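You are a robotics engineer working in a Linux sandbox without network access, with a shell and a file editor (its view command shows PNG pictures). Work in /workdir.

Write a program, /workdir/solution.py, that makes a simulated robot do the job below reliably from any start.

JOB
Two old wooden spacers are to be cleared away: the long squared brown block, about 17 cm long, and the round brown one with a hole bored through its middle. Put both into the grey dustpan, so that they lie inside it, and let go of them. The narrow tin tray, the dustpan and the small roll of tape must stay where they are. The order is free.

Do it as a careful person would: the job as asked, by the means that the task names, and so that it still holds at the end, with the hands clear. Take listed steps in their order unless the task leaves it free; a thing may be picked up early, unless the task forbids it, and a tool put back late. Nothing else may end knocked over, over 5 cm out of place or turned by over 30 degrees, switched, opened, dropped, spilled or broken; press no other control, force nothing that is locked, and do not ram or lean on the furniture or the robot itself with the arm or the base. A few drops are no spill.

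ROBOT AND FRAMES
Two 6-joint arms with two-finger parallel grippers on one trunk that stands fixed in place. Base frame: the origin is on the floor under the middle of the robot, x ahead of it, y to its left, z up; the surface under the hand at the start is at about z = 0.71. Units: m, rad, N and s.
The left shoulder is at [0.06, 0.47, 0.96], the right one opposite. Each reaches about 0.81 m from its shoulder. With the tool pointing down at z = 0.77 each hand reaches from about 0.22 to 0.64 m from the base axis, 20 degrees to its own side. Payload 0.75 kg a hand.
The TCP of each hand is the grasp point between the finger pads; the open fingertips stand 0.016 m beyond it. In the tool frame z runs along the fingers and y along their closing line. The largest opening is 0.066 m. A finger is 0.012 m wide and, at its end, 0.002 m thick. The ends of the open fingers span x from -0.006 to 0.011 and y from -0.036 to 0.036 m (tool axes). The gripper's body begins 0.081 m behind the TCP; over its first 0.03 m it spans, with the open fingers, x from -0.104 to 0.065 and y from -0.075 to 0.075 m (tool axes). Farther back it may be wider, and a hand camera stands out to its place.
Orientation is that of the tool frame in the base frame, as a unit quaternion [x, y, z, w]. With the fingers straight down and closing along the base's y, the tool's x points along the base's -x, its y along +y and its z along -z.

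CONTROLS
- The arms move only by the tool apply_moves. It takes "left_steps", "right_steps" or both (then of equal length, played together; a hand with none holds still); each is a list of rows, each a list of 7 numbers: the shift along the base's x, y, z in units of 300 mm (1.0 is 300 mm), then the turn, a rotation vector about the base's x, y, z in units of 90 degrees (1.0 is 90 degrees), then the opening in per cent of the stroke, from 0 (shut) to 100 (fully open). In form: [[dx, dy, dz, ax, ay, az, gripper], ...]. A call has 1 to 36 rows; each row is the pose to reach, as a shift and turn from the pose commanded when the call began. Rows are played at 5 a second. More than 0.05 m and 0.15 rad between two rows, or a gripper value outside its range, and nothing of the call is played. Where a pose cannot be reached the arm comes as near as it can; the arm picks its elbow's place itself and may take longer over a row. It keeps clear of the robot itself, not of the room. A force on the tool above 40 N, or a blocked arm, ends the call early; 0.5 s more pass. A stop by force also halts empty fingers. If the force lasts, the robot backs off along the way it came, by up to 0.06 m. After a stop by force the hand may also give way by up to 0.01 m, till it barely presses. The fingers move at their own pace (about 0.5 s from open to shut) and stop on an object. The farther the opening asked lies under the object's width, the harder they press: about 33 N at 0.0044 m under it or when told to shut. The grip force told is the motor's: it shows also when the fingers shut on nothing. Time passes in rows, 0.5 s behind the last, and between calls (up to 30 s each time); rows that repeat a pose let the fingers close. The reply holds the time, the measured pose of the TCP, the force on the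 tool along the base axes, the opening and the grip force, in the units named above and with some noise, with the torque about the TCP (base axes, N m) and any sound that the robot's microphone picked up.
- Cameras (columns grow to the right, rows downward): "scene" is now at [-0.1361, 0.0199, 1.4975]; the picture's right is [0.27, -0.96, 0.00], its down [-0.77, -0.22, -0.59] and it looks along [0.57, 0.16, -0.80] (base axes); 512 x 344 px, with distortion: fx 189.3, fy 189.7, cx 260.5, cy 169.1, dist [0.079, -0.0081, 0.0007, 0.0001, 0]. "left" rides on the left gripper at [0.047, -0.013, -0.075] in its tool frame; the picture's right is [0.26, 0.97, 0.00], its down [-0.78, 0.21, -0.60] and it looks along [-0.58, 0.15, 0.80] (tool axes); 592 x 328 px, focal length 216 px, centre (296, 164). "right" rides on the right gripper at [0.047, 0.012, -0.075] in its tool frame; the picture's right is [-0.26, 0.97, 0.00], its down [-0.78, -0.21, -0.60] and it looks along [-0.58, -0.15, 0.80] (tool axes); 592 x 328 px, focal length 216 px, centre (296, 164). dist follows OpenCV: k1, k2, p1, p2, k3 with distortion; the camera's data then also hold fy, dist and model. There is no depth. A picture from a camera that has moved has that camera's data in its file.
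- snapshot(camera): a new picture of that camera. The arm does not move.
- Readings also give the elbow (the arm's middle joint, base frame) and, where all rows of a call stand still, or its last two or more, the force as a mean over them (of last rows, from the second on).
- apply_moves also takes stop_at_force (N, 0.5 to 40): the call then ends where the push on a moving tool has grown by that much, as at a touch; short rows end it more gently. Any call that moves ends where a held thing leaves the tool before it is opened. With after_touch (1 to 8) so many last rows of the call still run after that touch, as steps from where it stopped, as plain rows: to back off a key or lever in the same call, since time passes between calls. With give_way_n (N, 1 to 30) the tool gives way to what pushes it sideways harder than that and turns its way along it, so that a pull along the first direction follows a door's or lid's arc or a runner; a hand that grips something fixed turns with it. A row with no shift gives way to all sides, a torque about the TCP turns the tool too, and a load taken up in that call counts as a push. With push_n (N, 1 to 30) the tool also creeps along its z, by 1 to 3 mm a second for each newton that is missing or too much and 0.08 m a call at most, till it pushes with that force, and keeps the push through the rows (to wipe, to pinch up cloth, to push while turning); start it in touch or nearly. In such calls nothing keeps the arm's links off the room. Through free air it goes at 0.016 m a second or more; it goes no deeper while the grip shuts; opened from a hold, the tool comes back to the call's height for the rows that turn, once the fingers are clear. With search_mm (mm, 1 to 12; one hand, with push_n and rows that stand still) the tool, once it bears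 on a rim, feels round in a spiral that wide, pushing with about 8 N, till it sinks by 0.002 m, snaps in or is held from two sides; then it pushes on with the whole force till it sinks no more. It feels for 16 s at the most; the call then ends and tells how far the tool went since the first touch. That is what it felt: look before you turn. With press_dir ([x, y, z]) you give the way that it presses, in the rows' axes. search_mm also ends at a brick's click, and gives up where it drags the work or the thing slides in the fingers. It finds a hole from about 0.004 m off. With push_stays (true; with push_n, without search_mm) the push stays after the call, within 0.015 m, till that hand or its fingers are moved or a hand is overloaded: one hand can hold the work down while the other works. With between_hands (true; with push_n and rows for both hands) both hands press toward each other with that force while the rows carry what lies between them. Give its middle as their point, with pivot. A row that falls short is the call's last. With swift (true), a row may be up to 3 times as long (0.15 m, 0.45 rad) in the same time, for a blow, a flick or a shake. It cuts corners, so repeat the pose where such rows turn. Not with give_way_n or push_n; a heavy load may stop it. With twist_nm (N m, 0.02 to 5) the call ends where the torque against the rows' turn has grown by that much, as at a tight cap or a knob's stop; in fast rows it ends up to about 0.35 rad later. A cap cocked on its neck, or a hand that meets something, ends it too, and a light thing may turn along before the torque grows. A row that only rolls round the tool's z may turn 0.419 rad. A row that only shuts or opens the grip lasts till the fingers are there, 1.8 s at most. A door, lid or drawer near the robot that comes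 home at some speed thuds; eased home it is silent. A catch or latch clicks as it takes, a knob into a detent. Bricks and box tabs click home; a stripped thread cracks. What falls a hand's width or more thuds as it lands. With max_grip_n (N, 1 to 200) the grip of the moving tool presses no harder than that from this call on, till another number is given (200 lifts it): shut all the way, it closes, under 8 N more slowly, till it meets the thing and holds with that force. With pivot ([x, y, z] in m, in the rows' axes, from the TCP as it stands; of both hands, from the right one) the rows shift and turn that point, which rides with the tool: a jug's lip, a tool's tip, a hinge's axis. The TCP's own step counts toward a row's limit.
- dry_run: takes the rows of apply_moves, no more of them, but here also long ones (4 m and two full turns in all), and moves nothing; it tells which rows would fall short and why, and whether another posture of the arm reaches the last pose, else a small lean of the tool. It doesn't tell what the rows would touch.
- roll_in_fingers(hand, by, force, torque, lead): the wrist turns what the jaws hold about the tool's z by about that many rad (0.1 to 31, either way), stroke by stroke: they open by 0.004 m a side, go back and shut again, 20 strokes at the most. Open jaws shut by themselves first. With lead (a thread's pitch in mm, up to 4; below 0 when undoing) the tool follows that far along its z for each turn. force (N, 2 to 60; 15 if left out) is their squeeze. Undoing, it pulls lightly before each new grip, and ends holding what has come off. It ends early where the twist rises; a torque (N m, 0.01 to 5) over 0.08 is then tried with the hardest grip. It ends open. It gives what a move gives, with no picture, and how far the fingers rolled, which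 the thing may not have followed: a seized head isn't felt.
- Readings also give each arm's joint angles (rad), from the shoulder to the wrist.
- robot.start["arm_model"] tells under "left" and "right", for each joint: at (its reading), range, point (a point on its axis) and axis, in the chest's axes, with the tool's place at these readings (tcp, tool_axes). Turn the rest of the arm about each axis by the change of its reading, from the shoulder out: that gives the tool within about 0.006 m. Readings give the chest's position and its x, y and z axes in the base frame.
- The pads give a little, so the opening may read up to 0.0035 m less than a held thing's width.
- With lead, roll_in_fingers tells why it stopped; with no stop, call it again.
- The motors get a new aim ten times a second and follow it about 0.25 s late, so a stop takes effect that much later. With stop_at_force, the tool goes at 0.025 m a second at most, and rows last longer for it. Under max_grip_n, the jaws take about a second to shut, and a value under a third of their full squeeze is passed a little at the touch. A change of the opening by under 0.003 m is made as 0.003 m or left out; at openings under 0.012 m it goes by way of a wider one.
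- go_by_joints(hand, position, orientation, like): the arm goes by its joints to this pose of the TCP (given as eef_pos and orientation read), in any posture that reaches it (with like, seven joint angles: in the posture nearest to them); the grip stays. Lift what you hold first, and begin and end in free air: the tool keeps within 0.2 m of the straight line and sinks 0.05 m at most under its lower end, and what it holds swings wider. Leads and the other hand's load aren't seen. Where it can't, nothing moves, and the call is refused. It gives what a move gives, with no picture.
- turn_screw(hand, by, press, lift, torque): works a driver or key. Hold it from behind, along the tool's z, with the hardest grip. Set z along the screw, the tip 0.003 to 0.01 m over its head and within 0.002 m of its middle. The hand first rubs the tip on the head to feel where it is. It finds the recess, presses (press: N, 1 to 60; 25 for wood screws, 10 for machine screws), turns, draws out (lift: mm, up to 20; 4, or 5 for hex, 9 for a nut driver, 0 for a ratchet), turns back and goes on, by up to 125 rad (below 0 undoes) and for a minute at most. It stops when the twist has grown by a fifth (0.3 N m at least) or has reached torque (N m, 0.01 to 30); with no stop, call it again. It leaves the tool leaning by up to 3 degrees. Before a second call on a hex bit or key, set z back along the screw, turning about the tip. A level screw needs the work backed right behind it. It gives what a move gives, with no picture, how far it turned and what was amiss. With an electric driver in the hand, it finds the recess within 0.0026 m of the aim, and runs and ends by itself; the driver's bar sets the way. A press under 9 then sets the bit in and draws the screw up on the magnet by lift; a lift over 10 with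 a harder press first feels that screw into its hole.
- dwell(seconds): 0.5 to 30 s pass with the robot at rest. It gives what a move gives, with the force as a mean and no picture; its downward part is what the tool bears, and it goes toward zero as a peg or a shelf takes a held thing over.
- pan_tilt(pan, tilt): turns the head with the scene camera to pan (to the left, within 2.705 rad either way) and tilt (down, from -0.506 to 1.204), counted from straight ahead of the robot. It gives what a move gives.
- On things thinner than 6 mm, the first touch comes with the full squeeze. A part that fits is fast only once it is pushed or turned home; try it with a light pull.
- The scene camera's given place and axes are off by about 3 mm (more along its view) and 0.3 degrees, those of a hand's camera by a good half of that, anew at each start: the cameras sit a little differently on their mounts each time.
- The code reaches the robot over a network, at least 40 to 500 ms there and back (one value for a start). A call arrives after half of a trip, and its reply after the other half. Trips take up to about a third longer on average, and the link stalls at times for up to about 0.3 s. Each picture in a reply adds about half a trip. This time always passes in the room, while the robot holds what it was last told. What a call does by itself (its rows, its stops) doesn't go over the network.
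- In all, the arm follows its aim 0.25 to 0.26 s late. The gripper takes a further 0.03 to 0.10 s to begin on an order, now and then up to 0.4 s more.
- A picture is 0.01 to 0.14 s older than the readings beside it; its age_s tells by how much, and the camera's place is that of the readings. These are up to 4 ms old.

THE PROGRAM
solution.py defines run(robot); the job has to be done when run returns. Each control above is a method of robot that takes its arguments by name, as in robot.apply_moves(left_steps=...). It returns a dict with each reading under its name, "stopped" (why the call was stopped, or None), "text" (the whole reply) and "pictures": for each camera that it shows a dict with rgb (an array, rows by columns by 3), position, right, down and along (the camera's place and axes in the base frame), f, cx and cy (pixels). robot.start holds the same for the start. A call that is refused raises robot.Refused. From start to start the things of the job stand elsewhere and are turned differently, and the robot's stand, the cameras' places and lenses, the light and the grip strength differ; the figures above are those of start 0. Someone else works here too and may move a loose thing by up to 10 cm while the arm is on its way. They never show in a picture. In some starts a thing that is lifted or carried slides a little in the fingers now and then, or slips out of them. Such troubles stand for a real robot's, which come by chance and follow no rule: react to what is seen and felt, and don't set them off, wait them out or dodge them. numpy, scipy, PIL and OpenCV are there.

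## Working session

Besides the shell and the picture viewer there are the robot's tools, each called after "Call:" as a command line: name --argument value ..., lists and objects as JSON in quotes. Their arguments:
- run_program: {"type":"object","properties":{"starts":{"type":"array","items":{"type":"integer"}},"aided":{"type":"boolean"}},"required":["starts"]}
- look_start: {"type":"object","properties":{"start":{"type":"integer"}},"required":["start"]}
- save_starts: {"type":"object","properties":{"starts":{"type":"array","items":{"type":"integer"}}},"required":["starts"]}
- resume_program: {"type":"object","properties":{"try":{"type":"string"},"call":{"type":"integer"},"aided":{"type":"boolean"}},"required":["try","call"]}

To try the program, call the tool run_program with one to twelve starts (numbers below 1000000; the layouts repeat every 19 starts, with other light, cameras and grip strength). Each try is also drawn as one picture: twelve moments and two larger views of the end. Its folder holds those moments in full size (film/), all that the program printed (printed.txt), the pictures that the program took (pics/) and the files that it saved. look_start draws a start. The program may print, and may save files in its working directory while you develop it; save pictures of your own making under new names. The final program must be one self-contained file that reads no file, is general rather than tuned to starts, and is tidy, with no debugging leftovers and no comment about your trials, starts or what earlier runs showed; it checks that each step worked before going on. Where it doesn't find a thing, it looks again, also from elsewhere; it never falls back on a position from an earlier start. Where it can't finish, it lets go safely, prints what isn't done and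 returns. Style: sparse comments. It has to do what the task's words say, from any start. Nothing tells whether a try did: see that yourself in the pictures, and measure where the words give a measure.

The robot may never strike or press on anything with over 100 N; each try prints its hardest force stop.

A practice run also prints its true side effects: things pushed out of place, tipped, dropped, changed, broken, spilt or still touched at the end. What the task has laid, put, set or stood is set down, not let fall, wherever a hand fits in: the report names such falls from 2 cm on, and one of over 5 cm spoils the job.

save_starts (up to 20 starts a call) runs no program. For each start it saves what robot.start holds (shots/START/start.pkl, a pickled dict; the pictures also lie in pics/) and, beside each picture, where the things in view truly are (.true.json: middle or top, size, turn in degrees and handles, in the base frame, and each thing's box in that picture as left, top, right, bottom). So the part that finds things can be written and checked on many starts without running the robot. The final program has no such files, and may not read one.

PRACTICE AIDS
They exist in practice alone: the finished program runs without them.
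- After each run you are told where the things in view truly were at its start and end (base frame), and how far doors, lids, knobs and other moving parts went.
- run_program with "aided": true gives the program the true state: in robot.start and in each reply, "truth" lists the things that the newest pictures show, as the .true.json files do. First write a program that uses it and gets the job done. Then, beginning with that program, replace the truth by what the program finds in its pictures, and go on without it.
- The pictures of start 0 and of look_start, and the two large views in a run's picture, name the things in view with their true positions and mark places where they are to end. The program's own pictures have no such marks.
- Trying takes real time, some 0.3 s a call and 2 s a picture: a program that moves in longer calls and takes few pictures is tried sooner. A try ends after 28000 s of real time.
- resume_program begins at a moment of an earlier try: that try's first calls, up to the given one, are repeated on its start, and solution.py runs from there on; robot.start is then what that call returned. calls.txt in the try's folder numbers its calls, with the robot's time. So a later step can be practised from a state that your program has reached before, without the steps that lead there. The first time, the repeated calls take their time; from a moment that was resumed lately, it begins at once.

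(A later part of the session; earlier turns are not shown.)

View /workdir/pics/h0.png

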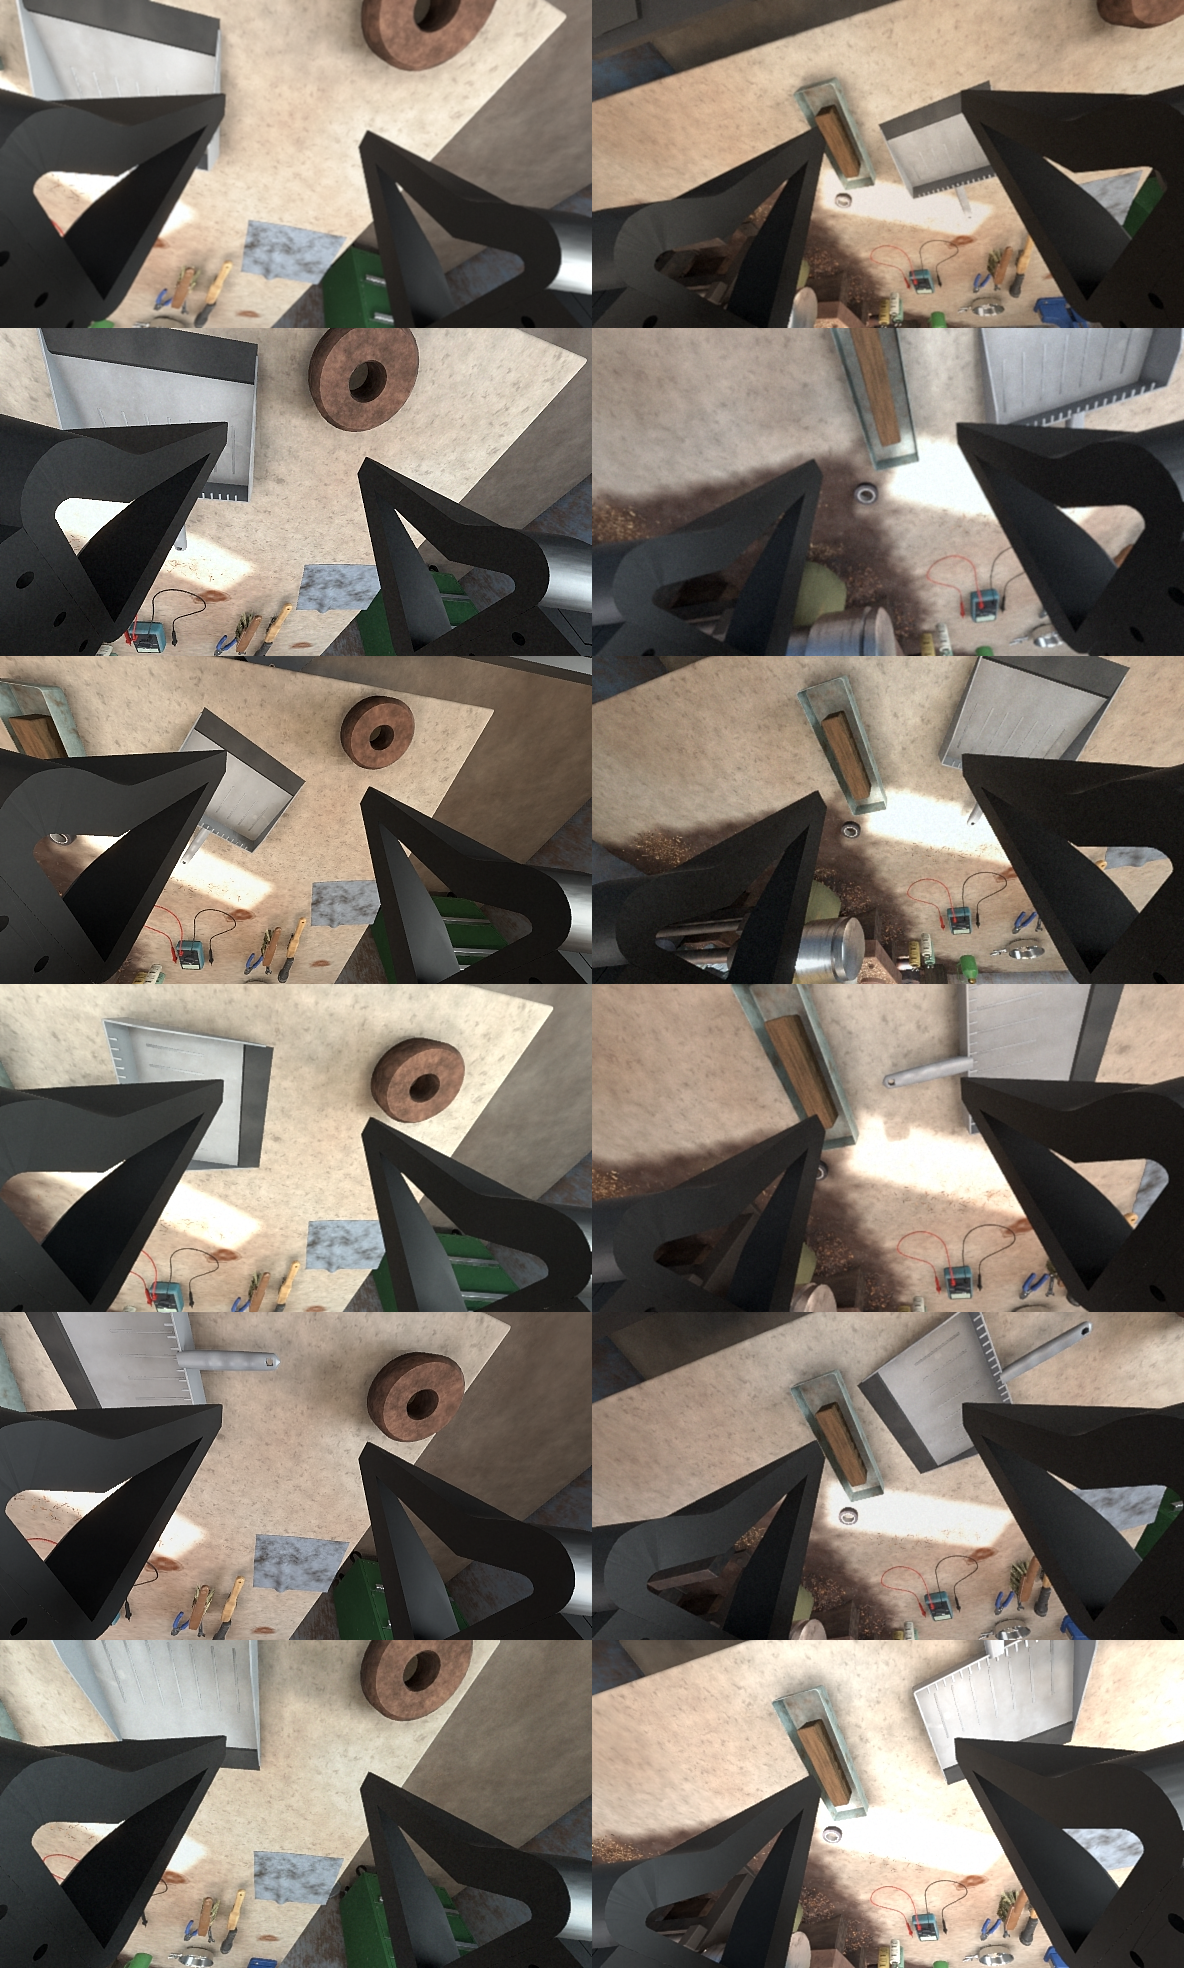

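View /workdir/pics/m1.png

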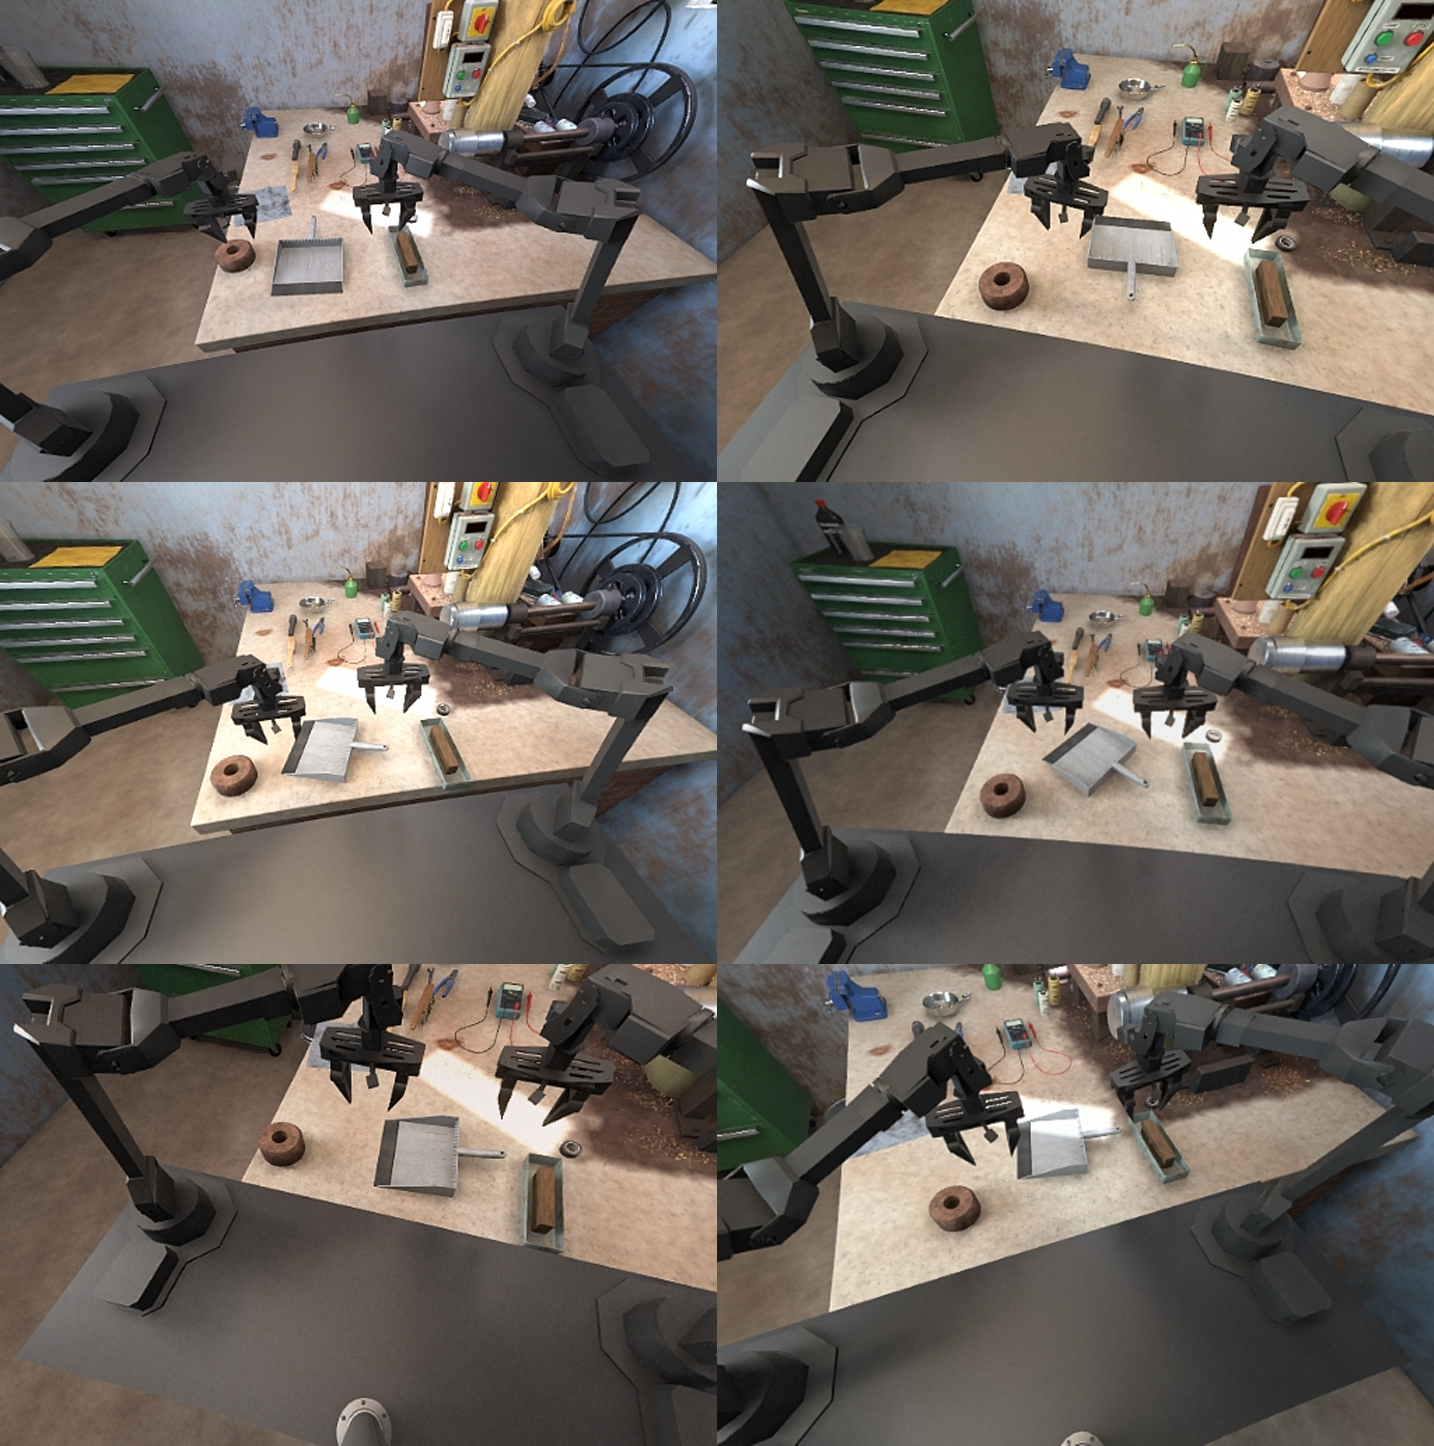

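View /workdir/pics/m2.png

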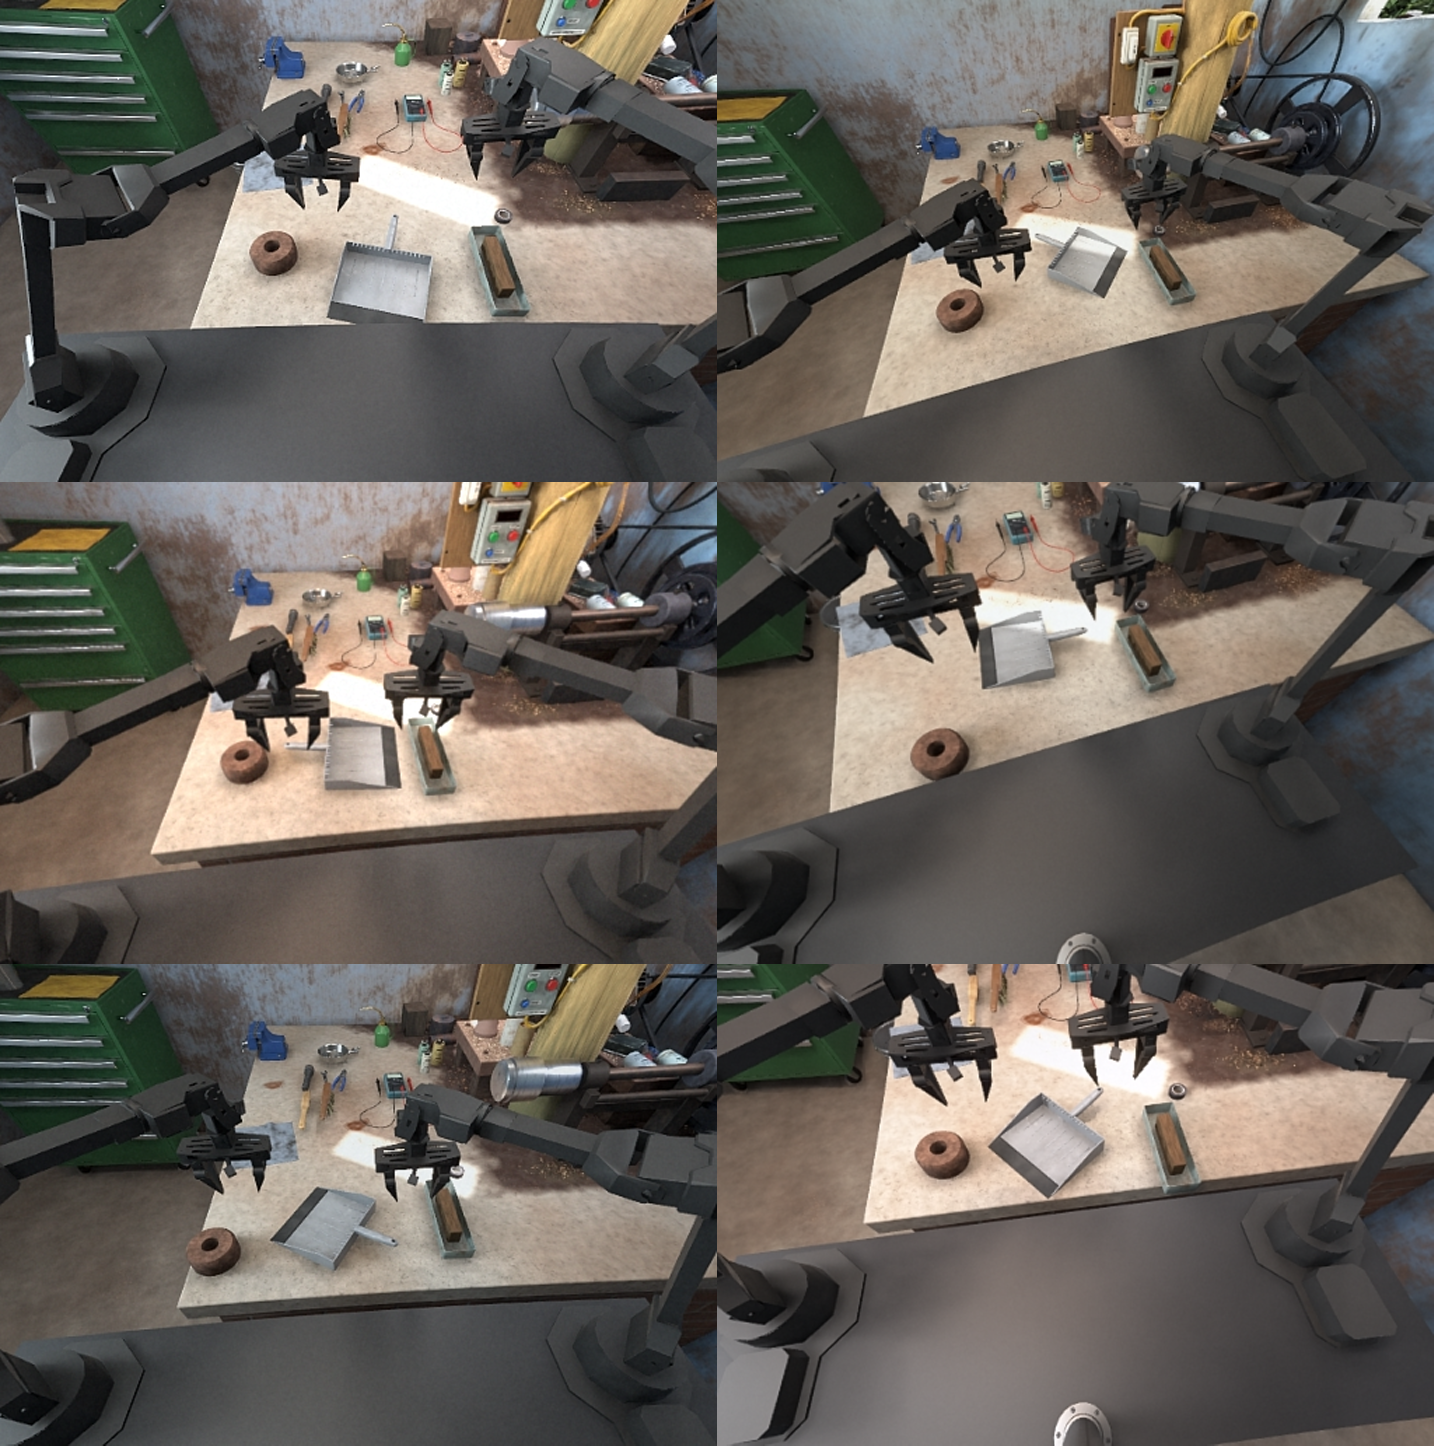

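```bash
cd /workdir; cat > solution.py <<'E'
import numpy as np, pickle
from scipy.spatial.transform import Rotation as Rot
LOG=[]
DOWN=Rot.from_quat([0,1,0,0])
def run(robot):
    st={'r':robot.start}
    def pose(h): return np.array(st['r'][h+'_eef_pos']),Rot.from_quat(st['r'][h+'_orientation'])
    def rows(h,p,R,g,n=None):
        p0,R0=pose(h); d=np.array(p)-p0; w=(R*R0.inv()).as_rotvec()
        n=n or max(2,int(np.ceil(max(np.linalg.norm(d)/0.03,np.linalg.norm(w)/0.12))))
        return [list(d*k/n/0.3)+list(w*k/n/(np.pi/2))+[g] for k in list(range(1,n+1))+[n,n]]
    def go(h,p,R,g=100):
        r=robot.apply_moves(**{h+'_steps':rows(h,p,R,g)}); st['r']=r; LOG.append(r)
        print(h,np.round(p,3),'->',r[h+'_eef_pos'],np.round((Rot.from_quat(r[h+'_orientation'])*R.inv()).as_rotvec(degrees=True),1),r['stopped'],list(r['pictures']),r[h+'_force'])
        return r
    T={t['name']:t for t in robot.start['truth']}
    print(T)
    Z=lambda a:Rot.from_euler('z',a,degrees=True)*DOWN
    r=go('left',[0.25,0.5,1.0],Z(0)); print(r['text']); print(r.keys())
    go('right',[0.25,-0.55,1.0],Z(0))
    r=robot.pan_tilt(pan=0,tilt=0.9); print(r['text']); LOG.append(r)
    r=robot.snapshot(camera='scene'); print(r['text']); print(r.keys());LOG.append(r)
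    w=np.array(T['bored wood wheel']['centre']); b=np.array(T['wood offcut']['centre']); p=np.array(T['dustpan']['centre'])
    for a,z in [(0,0.9),(0,0.85),(0,0.81),(-60,0.81),(-90,0.85)]:
        go('left',[w[0],w[1],z],Z(a))
    for a,z in [(0,0.95),(0,0.87),(-60,0.87),(-120,0.87)]:
        go('left',[p[0]+0.04,p[1]+0.03,z],Z(a))
    go('left',[0.25,0.5,1.0],Z(0))
    for a,z in [(0,0.9),(0,0.85),(0,0.81)]:
        go('right',[b[0],b[1],z],Z(a))
    go('right',[b[0],b[1],0.81],Z(0),70)
    go('right',[b[0],b[1],0.81],Z(0),0)
    for a,z in [(0,0.95),(0,0.87),(60,0.87),(120,0.87)]:
        go('right',[p[0]+0.04,p[1]-0.06,z],Z(a))
    r=robot.dry_run(right_steps=[[1,0,0,0,0,0,100]]); print(r)
    pickle.dump([robot.start]+LOG,open('log.pkl','wb'))
E
python3 - <<'E'
import json,numpy as np
for s in range(19):
    T={}
    for c in ['scene','left','right']:
        for t in json.load(open(f'/workdir/shots/{s}/pics/000_{c}.true.json'))['things']: T[t['name']]=t
    p=T['dustpan'];a=np.radians(p['yaw']);f=np.array(p['centre'][:2])+0.0376*np.array([np.cos(a),np.sin(a)])
    L=np.array([.06,.47]);R=np.array([.06,-.47])
    d=lambda x:'%.3f/%.3f'%(np.linalg.norm(np.array(x[:2])-L),np.linalg.norm(np.array(x[:2])-R))
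    print(s,'floor',f.round(3),p['yaw'],d(f),'wheel',d(T['bored wood wheel']['centre']),'block',d(T['wood offcut']['centre']))
E
```

```text
0 floor [ 0.548 -0.07 ] -170.0 0.727/0.631 wheel 0.328/0.749 block 0.865/0.425
1 floor [ 0.478 -0.131] -174.0 0.732/0.538 wheel 0.455/0.635 block 0.970/0.393
2 floor [ 0.486 -0.041] 151.0 0.665/0.605 wheel 0.336/0.750 block 0.919/0.405
3 floor [ 0.479 -0.065] 90.0 0.680/0.582 wheel 0.351/0.824 block 0.946/0.398
4 floor [ 0.429 -0.032] -73.0 0.623/0.573 wheel 0.314/0.894 block 0.825/0.444
5 floor [0.412 0.042] 11.0 0.554/0.621 wheel 0.261/0.860 block 0.846/0.433
6 floor [0.524 0.084] 174.0 0.603/0.722 wheel 0.535/0.971 block 0.864/0.482
7 floor [ 0.544 -0.005] 4.0 0.678/0.671 wheel 0.316/0.830 block 0.922/0.404
8 floor [0.478 0.014] 71.0 0.619/0.639 wheel 0.382/0.856 block 0.905/0.351
9 floor [0.515 0.019] 52.0 0.641/0.668 wheel 0.338/0.801 block 0.880/0.418
10 floor [ 0.448 -0.012] 95.0 0.618/0.600 wheel 0.319/0.916 block 0.847/0.341
11 floor [ 0.566 -0.177] 77.0 0.822/0.585 wheel 0.468/0.722 block 1.021/0.390
12 floor [ 0.354 -0.061] 167.0 0.607/0.504 wheel 0.442/0.807 block 0.900/0.338
13 floor [ 0.574 -0.211] -130.0 0.853/0.576 wheel 0.470/0.785 block 1.020/0.390
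14 floor [ 0.526 -0.037] -94.0 0.689/0.637 wheel 0.490/0.879 block 0.854/0.487
15 floor [ 0.585 -0.061] 84.0 0.746/0.666 wheel 0.348/0.718 block 0.963/0.395
16 floor [0.496 0.045] 58.0 0.609/0.675 wheel 0.375/0.899 block 0.883/0.473
17 floor [ 0.46  -0.008] 129.0 0.623/0.611 wheel 0.423/0.840 block 0.855/0.361
18 floor [ 0.471 -0.074] -16.0 0.682/0.571 wheel 0.357/0.791 block 0.946/0.452
```

Call:
run_program --starts '[5]' --aided true

```text
start 5: the program ran to its end; ended at 53 s after 24 calls; force stops 0; side effects: none; picture: runs/003_start5/film.png
truly, at the start (base frame, m): wood offcut middle [0.45, -0.281, 0.739], turned -90.0 degrees; dustpan middle [0.375, 0.035, 0.742], turned 11.0 degrees; bored wood wheel middle [0.295, 0.357, 0.74], turned -124.0 degrees; tin spares tray middle [0.45, -0.281, 0.73], turned 0.0 degrees
truly, at the end (base frame, m): wood offcut middle [0.45, -0.281, 0.739], turned -90.0 degrees; dustpan middle [0.375, 0.035, 0.742], turned 11.0 degrees; bored wood wheel middle [0.295, 0.357, 0.74], turned -124.0 degrees; tin spares tray middle [0.45, -0.281, 0.73], turned 0.0 degrees
-12.4]
left [0.415 0.065 0.95 ] -> [0.4228, 0.0654, 0.9531] [ 2.6 -0.3 -0.3] None [] [-20.4, 24.6, -8.1]
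left [0.415 0.065 0.87 ] -> [0.4144, 0.0656, 0.8651] [0.5 0.1 0.1] None [] [9.9, -10.7, 3.0]
left [0.415 0.065 0.87 ] -> [0.4118, 0.062, 0.8718] [-0.4  1.4 -0. ] None [] [-13.3, 15.6, -2.6]
left [0.415 0.065 0.87 ] -> [0.4147, 0.0644, 0.8717] [-0.2  1.3  0.2] None [] [-1.7, 0.8, 1.8]
left [0.25 0.5  1.  ] -> [0.2546, 0.4981, 1.0037] [ 1.1  0.8 -0.2] None [] [8.3, -1.4, -2.6]
right [ 0.45  -0.281  0.9  ] -> [0.4478, -0.2838, 0.8971] [-0.5  0.1  0.1] None [] [-13.3, -7.1, -1.0]
right [ 0.45  -0.281  0.85 ] -> [0.4527, -0.2801, 0.8529] [ 0.  -0.3  0.1] None [] [2.5, 1.0, 6.8]
right [ 0.45  -0.281  0.81 ] -> [0.4498, -0.2813, 0.8109] [ 0.  -0.3  0.1] None [] [1.7, 1.7, 6.7]
right [ 0.45  -0.281  0.81 ] -> [0.4479, -0.281, 0.8071] [ 0.   0.3 -0.2] None [] [-11.6, -5.2, 2.5]
right [ 0.45  -0.281  0.81 ] -> [0.449, -0.2811, 0.8078] [ 0.1  0.3 -0.1] None [] [-9.7, -3.7, 2.1]
right [ 0.415 -0.025  0.95 ] -> [0.4187, -0.0257, 0.9495] [-0.6 -0.1  0.2] None [] [-16.7, -20.7, -5.0]
right [ 0.415 -0.025  0.87 ] -> [0.4139, -0.0291, 0.85] [-1.8  1.1  0.2] None [] [19.0, 23.0, -1.4]
right [ 0.415 -0.025  0.87 ] -> [0.4137, -0.0205, 0.8788] [ 1.2  2.5 -0.3] None [] [-12.8, -14.6, -5.8]
right [ 0.415 -0.025  0.87 ] -> [0.4154, -0.0255, 0.8676] [ 0.1  2.2 -0.2] None [] [14.5, 17.9, 1.6]
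{'stopped': None, 'text': 'right hand would fall short: row 1 (row 1: the arm is stretched; short by 0.264 m and 0.0 rad; no clear posture reaches the last pose from here)', 'right hand would fall short': 'row 1 (row 1: the arm is stretched; short by 0.264 m and 0.0 rad; no clear posture reaches the last pose from here)', 'truth': [{'name': 'wood offcut', 'centre': [0.45, -0.281, 0.739], 'size': [0.035, 0.17, 0.05], 'yaw': -90.0, 'tilt': 0, 'foot_top_z': [0.714, 0.764]}, {'name': 'dustpan', 'centre': [0.375, 0.035, 0.742], 'size': [0.343, 0.245, 0.064], 'yaw': 11.0, 'tilt': 0, 'foot_top_z': [0.71, 0.774], 'handles': [[0.259, 0.011, 0.759]]}, {'name': 'bored wood wheel', 'centre': [0.295, 0.357, 0.74], 'size': [0.124, 0.118, 0.06], 'yaw': -124.0, 'tilt': 0, 'foot_top_z': [0.71, 0.77]}, {'name': 'tin spares tray', 'centre': [0.45, -0.281, 0.73], 'size': [0.27, 0.085, 0.04], 'yaw': 0.0, 'tilt': 0, 'foot_top_z': [0.71, 0.75]}, {'name': 'insulating tape roll', 'centre': [0.65, -0.361, 0.718], 'size': [0.052, 0.052, 0.017], 'yaw': -90.0, 'tilt': 0, 'foot_top_z': [0.71, 0.727]}], 'pictures': {}}
```

```bash
cd /workdir; ls runs/003_start5 runs/003_start5/pics; cut -c1-600 runs/003_start5/printed.txt | head -90; head -5 runs/003_start5/calls.txt | cut -c1-300
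```

```text
runs/003_start5:
calls.txt
film
film.png
log.pkl
pics
printed.txt
solution.py

runs/003_start5/pics:
000_left.json
000_left.png
000_right.json
000_right.png
000_scene.json
000_scene.png
005_scene.json
005_scene.png
{'wood offcut': {'name': 'wood offcut', 'centre': [0.45, -0.281, 0.739], 'size': [0.035, 0.17, 0.05], 'yaw': -90.0, 'tilt': 0, 'foot_top_z': [0.714, 0.764]}, 'dustpan': {'name': 'dustpan', 'centre': [0.375, 0.035, 0.742], 'size': [0.343, 0.245, 0.064], 'yaw': 11.0, 'tilt': 0, 'foot_top_z': [0.71, 0.774], 'handles': [[0.259, 0.011, 0.759]]}, 'bored wood wheel': {'name': 'bored wood wheel', 'centre': [0.295, 0.357, 0.74], 'size': [0.124, 0.118, 0.06], 'yaw': -124.0, 'tilt': 0, 'foot_top_z': [0.71, 0.77]}, 'tin spares tray': {'name': 'tin spares tray', 'centre': [0.45, -0.281, 0.73], 'size': [0.2
left [0.25 0.5  1.  ] -> [0.2531, 0.4999, 1.0025] [-0.6  0.   0.1] None [] [12.3, 0.6, 3.2]
t: 3.0
left_eef_pos: [0.2531, 0.4999, 1.0025]
left_orientation: [-0.001, 1.0, -0.005, 0.0]
left_force: [12.3, 0.6, 3.2]
left_mean force: [12.42, 0.83, 3.07]
left_torque: [0.17, -0.34, 0.0]
left_opening: 0.066
left_grasp_force: 0.0
left_joint angles: [-0.164, -0.532, 0.0, 2.258, 0.01, 1.417, -0.166]
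left_elbow: [-0.04, 0.4529, 1.2489]
right_eef_pos: [0.3339, -0.1181, 1.054]
right_orientation: [-0.001, 1.0, -0.004, -0.004]
right_force: [-4.7, -6.1, -4.3]
right_mean force: [-4.71, -6.65, -4.61]
right_torque: [0.34, -0.2, 0.03]
right_opening: 0.066
right_grasp_force: 0.1
right_joint angles: [0.909, 0.314, 0.0, 1.168, 0.0, 1.672, 0.908]
right_elbow: [0.152, -0.3519, 1.2271]
left joints allow a turn about the tool's z of: [2.793, -3.142]
chest position: [-0.0, -0.0, 0.9601]
chest axes: [[1.0, 0.0, 0.0], [0.0, 1.0, 0.0], [0.0, 0.0, 1.0]]
head pan, tilt: [0.337, 0.984]
dict_keys(['stopped', 'text', 't', 'left_eef_pos', 'left_orientation', 'left_force', 'left_mean force', 'left_torque', 'left_opening', 'left_grasp_force', 'left_joint angles', 'left_elbow', 'right_eef_pos', 'right_orientation', 'right_force', 'right_mean force', 'right_torque', 'right_opening', 'right_grasp_force', 'right_joint angles', 'right_elbow', "left joints allow a turn about the tool's z of", 'chest position', 'chest axes', 'head pan, tilt', 'truth', 'pictures'])
right [ 0.25 -0.55  1.  ] -> [0.2487, -0.55, 1.0078] [ 1.  -0.1  0. ] None [] [6.9, -2.1, 5.4]
t: 8.3
left_eef_pos: [0.2519, 0.4998, 1.002]
left_orientation: [-0.001, 1.0, -0.006, -0.001]
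left_force: [9.3, 0.2, 0.7]
left_torque: [0.15, -0.28, -0.01]
left_opening: 0.066
left_grasp_force: 0.1
left_joint angles: [-0.166, -0.534, 0.0, 2.262, 0.01, 1.419, -0.166]
left_elbow: [-0.04, 0.4529, 1.2489]
right_eef_pos: [0.2486, -0.55, 1.0076]
right_orientation: [0.001, 1.0, 0.009, 0.001]
right_force: [5.7, -1.0, 5.2]
right_torque: [0.09, 0.41, -0.03]
right_opening: 0.066
right_grasp_force: 0.1
right_joint angles: [-0.417, -0.497, 0.0, 2.218, 0.017, 1.428, -0.419]
right_elbow: [-0.0229, -0.433, 1.2519]
chest position: [-0.0, -0.0, 0.9601]
chest axes: [[1.0, 0.0, 0.0], [0.0, 1.0, 0.0], [0.0, 0.0, 1.0]]
head pan, tilt: [0.002, 0.902]
taken
dict_keys(['stopped', 'text', 'taken', 'truth', 'pictures'])
left [0.295 0.357 0.9  ] -> [0.2873, 0.3597, 0.901] [ 0.1 -0.1 -0.2] None [] [-10.3, 6.7, 0.3]
left [0.295 0.357 0.85 ] -> [0.3015, 0.3534, 0.8546] [-0.3 -0.9  0. ] None [] [1.9, -1.9, 7.4]
left [0.295 0.357 0.81 ] -> [0.2953, 0.3571, 0.8099] [0.3 0.1 0. ] None [] [2.0, -2.3, 7.0]
left [0.295 0.357 0.81 ] -> [0.2947, 0.3574, 0.8094] [0.1 0.4 0.7] None [] [-0.4, 0.2, 4.4]
left [0.295 0.357 0.85 ] -> [0.2877, 0.3605, 0.8396] [ 0.6  1.8 -0.3] None [] [0.0, 1.5, -12.4]
left [0.415 0.065 0.95 ] -> [0.4228, 0.0654, 0.9531] [ 2.6 -0.3 -0.3] None [] [-20.4, 24.6, -8.1]
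left [0.415 0.065 0.87 ] -> [0.4144, 0.0656, 0.8651] [0.5 0.1 0.1] None [] [9.9, -10.7, 3.0]
left [0.415 0.065 0.87 ] -> [0.4118, 0.062, 0.8718] [-0.4  1.4 -0. ] None [] [-13.3, 15.6, -2.6]
left [0.415 0.065 0.87 ] -> [0.4147, 0.0644, 0.8717] [-0.2  1.3  0.2] None [] [-1.7, 0.8, 1.8]
left [0.25 0.5  1.  ] -> [0.2546, 0.4981, 1.0037] [ 1.1  0.8 -0.2] None [] [8.3, -1.4, -2.6]
right [ 0.45  -0.281  0.9  ] -> [0.4478, -0.2838, 0.8971] [-0.5  0.1  0.1] None [] [-13.3, -7.1, -1.0]
right [ 0.45  -0.281  0.85 ] -> [0.4527, -0.2801, 0.8529] [ 0.  -0.3  0.1] None [] [2.5, 1.0, 6.8]
right [ 0.45  -0.281  0.81 ] -> [0.4498, -0.2813, 0.8109] [ 0.  -0.3  0.1] None [] [1.7, 1.7, 6.7]
right [ 0.45  -0.281  0.81 ] -> [0.4479, -0.281, 0.8071] [ 0.   0.3 -0.2] None [] [-11.6, -5.2, 2.5]
right [ 0.45  -0.281  0.81 ] -> [0.449, -0.2811, 0.8078] [ 0.1  0.3 -0.1] None [] [-9.7, -3.7, 2.1]
right [ 0.415 -0.025  0.95 ] -> [0.4187, -0.0257, 0.9495] [-0.6 -0.1  0.2] None [] [-16.7, -20.7, -5.0]
right [ 0.415 -0.025  0.87 ] -> [0.4139, -0.0291, 0.85] [-1.8  1.1  0.2] None [] [19.0, 23.0, -1.4]
right [ 0.415 -0.025  0.87 ] -> [0.4137, -0.0205, 0.8788] [ 1.2  2.5 -0.3] None [] [-12.8, -14.6, -5.8]
right [ 0.415 -0.025  0.87 ] -> [0.4154, -0.0255, 0.8676] [ 0.1  2.2 -0.2] None [] [14.5, 17.9, 1.6]
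{'stopped': None, 'text': 'right hand would fall short: row 1 (row 1: the arm is stretched; short by 0.264 m and 0.0 rad; no clear posture reaches the last pose from here)', 'right hand would fall short': 'row 1 (row 1: the arm is stretched; short by 0.264 m and 0.0 rad; no clear posture reaches the last pose from here)', 'truth': [{'name': 'wood offcut', 'centre': [0.45, -0.281, 0.739], 'size': [0.035, 0.17, 0.05], 'yaw': -90.0, 'tilt': 0, 'foot_top_z': [0.714, 0.764]}, {'name': 'dustpan', 'centre': [0.375, 0.035, 0.742], 'size': [0.343, 0.245, 0.064], 'yaw': 11.0, 'tilt': 0, 'foot_top_z': [0
1 3.0 s apply_moves
2 7.0 s apply_moves
3 8.3 s pan_tilt
4 8.3 s snapshot
5 10.8 s apply_moves
```

View /workdir/runs/003_start5/film.png

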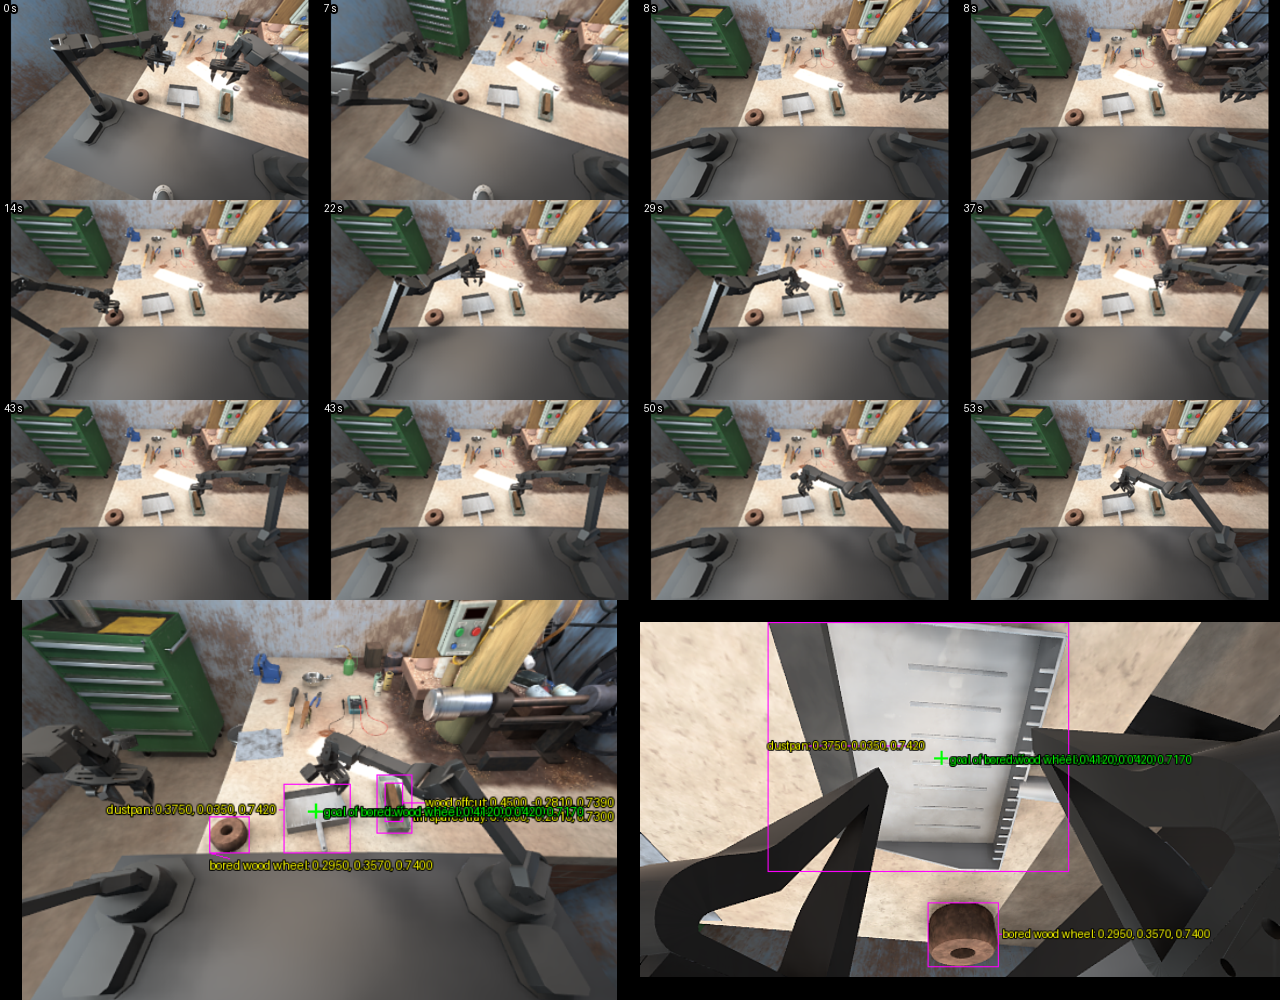

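```bash
cd /workdir; python3 - <<'E'
s=open('solution.py').read()
s=s.replace("        return r\n    T=","        if snap:\n            s=robot.snapshot(camera=h); LOG.append(s)\n        return r\n    T=").replace("g=100):","g=100,snap=True):")
s=s.replace("print(T)","").replace("; print(r['text']); print(r.keys())\n","\n").replace("print(r['text']); ","").replace("print(r.keys());","").replace("    r=robot.dry_run(right_steps=[[1,0,0,0,0,0,100]]); print(r)\n","")
s=s.replace("[0.25,0.5,1.0],Z(0))","[0.25,0.5,1.0],Z(0),snap=False)").replace("[0.25,-0.55,1.0],Z(0))","[0.25,-0.55,1.0],Z(0),snap=False)")
s=s.replace("        print(h,","        0 and print(h,")
open('solution.py','w').write(s)
E
```

```text
(no output)
```

Call:
run_program --starts '[5]' --aided true

```text
start 5: the program ran to its end; ended at 55 s after 41 calls; force stops 0; side effects: none; picture: runs/004_start5/film.png
truly, at the start (base frame, m): wood offcut middle [0.45, -0.281, 0.739], turned -90.0 degrees; dustpan middle [0.375, 0.035, 0.742], turned 11.0 degrees; bored wood wheel middle [0.295, 0.357, 0.74], turned -124.0 degrees; tin spares tray middle [0.45, -0.281, 0.73], turned 0.0 degrees
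truly, at the end (base frame, m): wood offcut middle [0.45, -0.281, 0.739], turned -90.0 degrees; dustpan middle [0.375, 0.035, 0.742], turned 11.0 degrees; bored wood wheel middle [0.321, 0.267, 0.74], turned -126.0 degrees; tin spares tray middle [0.45, -0.281, 0.73], turned 0.0 degrees; insulating tape roll middle [0.65, -0.361, 0.718], turned -90.0 degrees
```

```bash
cd /workdir; ls runs/004_start5/pics | grep png | tr '\n' ' '; python3 - <<'E'
import cv2,numpy as np,pickle
L=pickle.load(open('runs/004_start5/log.pkl','rb'))
ims=[]
for i,r in enumerate(L):
    w=[t['centre'] for t in r['truth'] if 'wheel' in t['name']]
    print(i,r.get('t'),list(r['pictures']),w, r.get('left_eef_pos'))
    if i>4:
        for c,p in r['pictures'].items():
            im=p['rgb'][...,::-1].copy(); cv2.putText(im,str(i),(5,20),0,0.7,(0,0,255),2); ims.append(im)
cv2.imwrite('pics/a.png',np.vstack([np.hstack(ims[i:i+3]) for i in range(0,18,3)]))
E
```

```text
000_left.png 000_right.png 000_scene.png 005_scene.png 007_left.png 009_left.png 012_left.png 014_left.png 017_left.png 019_left.png 022_left.png 024_left.png 027_left.png 031_right.png 033_right.png 035_right.png 037_right.png 040_right.png 042_right.png 044_right.png 047_right.png 049_right.png 0 0.0 ['scene', 'right', 'left'] [[0.295, 0.357, 0.74]] [0.3534, 0.2243, 1.0069]
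1 3.0 [] [[0.295, 0.357, 0.74]] [0.2531, 0.4999, 1.0025]
2 7.0 [] [[0.295, 0.357, 0.74]] [0.2521, 0.4998, 1.0021]
3 8.3 [] [[0.295, 0.357, 0.74]] [0.2519, 0.4998, 1.002]
4 None ['scene'] [[0.295, 0.357, 0.74]] None
5 10.8 [] [[0.295, 0.357, 0.74]] [0.2873, 0.3597, 0.901]
6 None ['left'] [[0.295, 0.357, 0.74]] None
7 12.3 [] [[0.295, 0.357, 0.74]] [0.3018, 0.3534, 0.8547]
8 None ['left'] [[0.295, 0.357, 0.74]] None
9 13.8 [] [[0.321, 0.267, 0.74]] [0.2947, 0.3569, 0.8097]
10 None ['left'] [[0.321, 0.267, 0.74]] None
11 16.7 [] [[0.321, 0.267, 0.74]] [0.2952, 0.3578, 0.8089]
12 None ['left'] [[0.321, 0.267, 0.74]] None
13 18.8 [] [[0.321, 0.267, 0.74]] [0.2872, 0.36, 0.8405]
14 None ['left'] [[0.321, 0.267, 0.74]] None
15 22.7 [] [[0.321, 0.267, 0.74]] [0.4222, 0.0648, 0.9527]
16 None ['left'] [[0.321, 0.267, 0.74]] None
17 24.4 [] [[0.321, 0.267, 0.74]] [0.4131, 0.0656, 0.861]
18 None ['left'] [[0.321, 0.267, 0.74]] None
19 27.3 [] [[0.321, 0.267, 0.74]] [0.4134, 0.0636, 0.8725]
20 None ['left'] [[0.321, 0.267, 0.74]] None
21 30.2 [] [[0.321, 0.267, 0.74]] [0.4163, 0.065, 0.8727]
22 None ['left'] [[0.321, 0.267, 0.74]] None
23 34.9 [] [[0.321, 0.267, 0.74]] [0.2541, 0.4968, 1.0067]
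24 38.3 [] [[0.321, 0.267, 0.74]] [0.2536, 0.4969, 1.0065]
25 None ['right'] [[0.321, 0.267, 0.74]] None
26 39.8 [] [[0.321, 0.267, 0.74]] [0.2535, 0.4971, 1.0067]
27 None ['right'] [[0.321, 0.267, 0.74]] None
28 41.3 [] [[0.321, 0.267, 0.74]] [0.2534, 0.4971, 1.0067]
29 None ['right'] [[0.321, 0.267, 0.74]] None
30 42.8 [] [[0.321, 0.267, 0.74]] [0.2532, 0.4972, 1.0067]
31 None ['right'] [[0.321, 0.267, 0.74]] None
32 44.3 [] [[0.321, 0.267, 0.74]] [0.2531, 0.4972, 1.0067]
33 None ['right'] [[0.321, 0.267, 0.74]] None
34 47.4 [] [[0.321, 0.267, 0.74]] [0.2531, 0.4971, 1.0067]
35 None ['right'] [[0.321, 0.267, 0.74]] None
36 49.1 [] [[0.321, 0.267, 0.74]] [0.253, 0.4971, 1.0067]
37 None ['right'] [[0.321, 0.267, 0.74]] None
38 52.0 [] [[0.321, 0.267, 0.74]] [0.2529, 0.4971, 1.0068]
39 None ['right'] [[0.321, 0.267, 0.74]] None
40 54.9 [] [[0.321, 0.267, 0.74]] [0.2528, 0.4972, 1.0068]
41 None ['right'] [[0.321, 0.267, 0.74]] None
```

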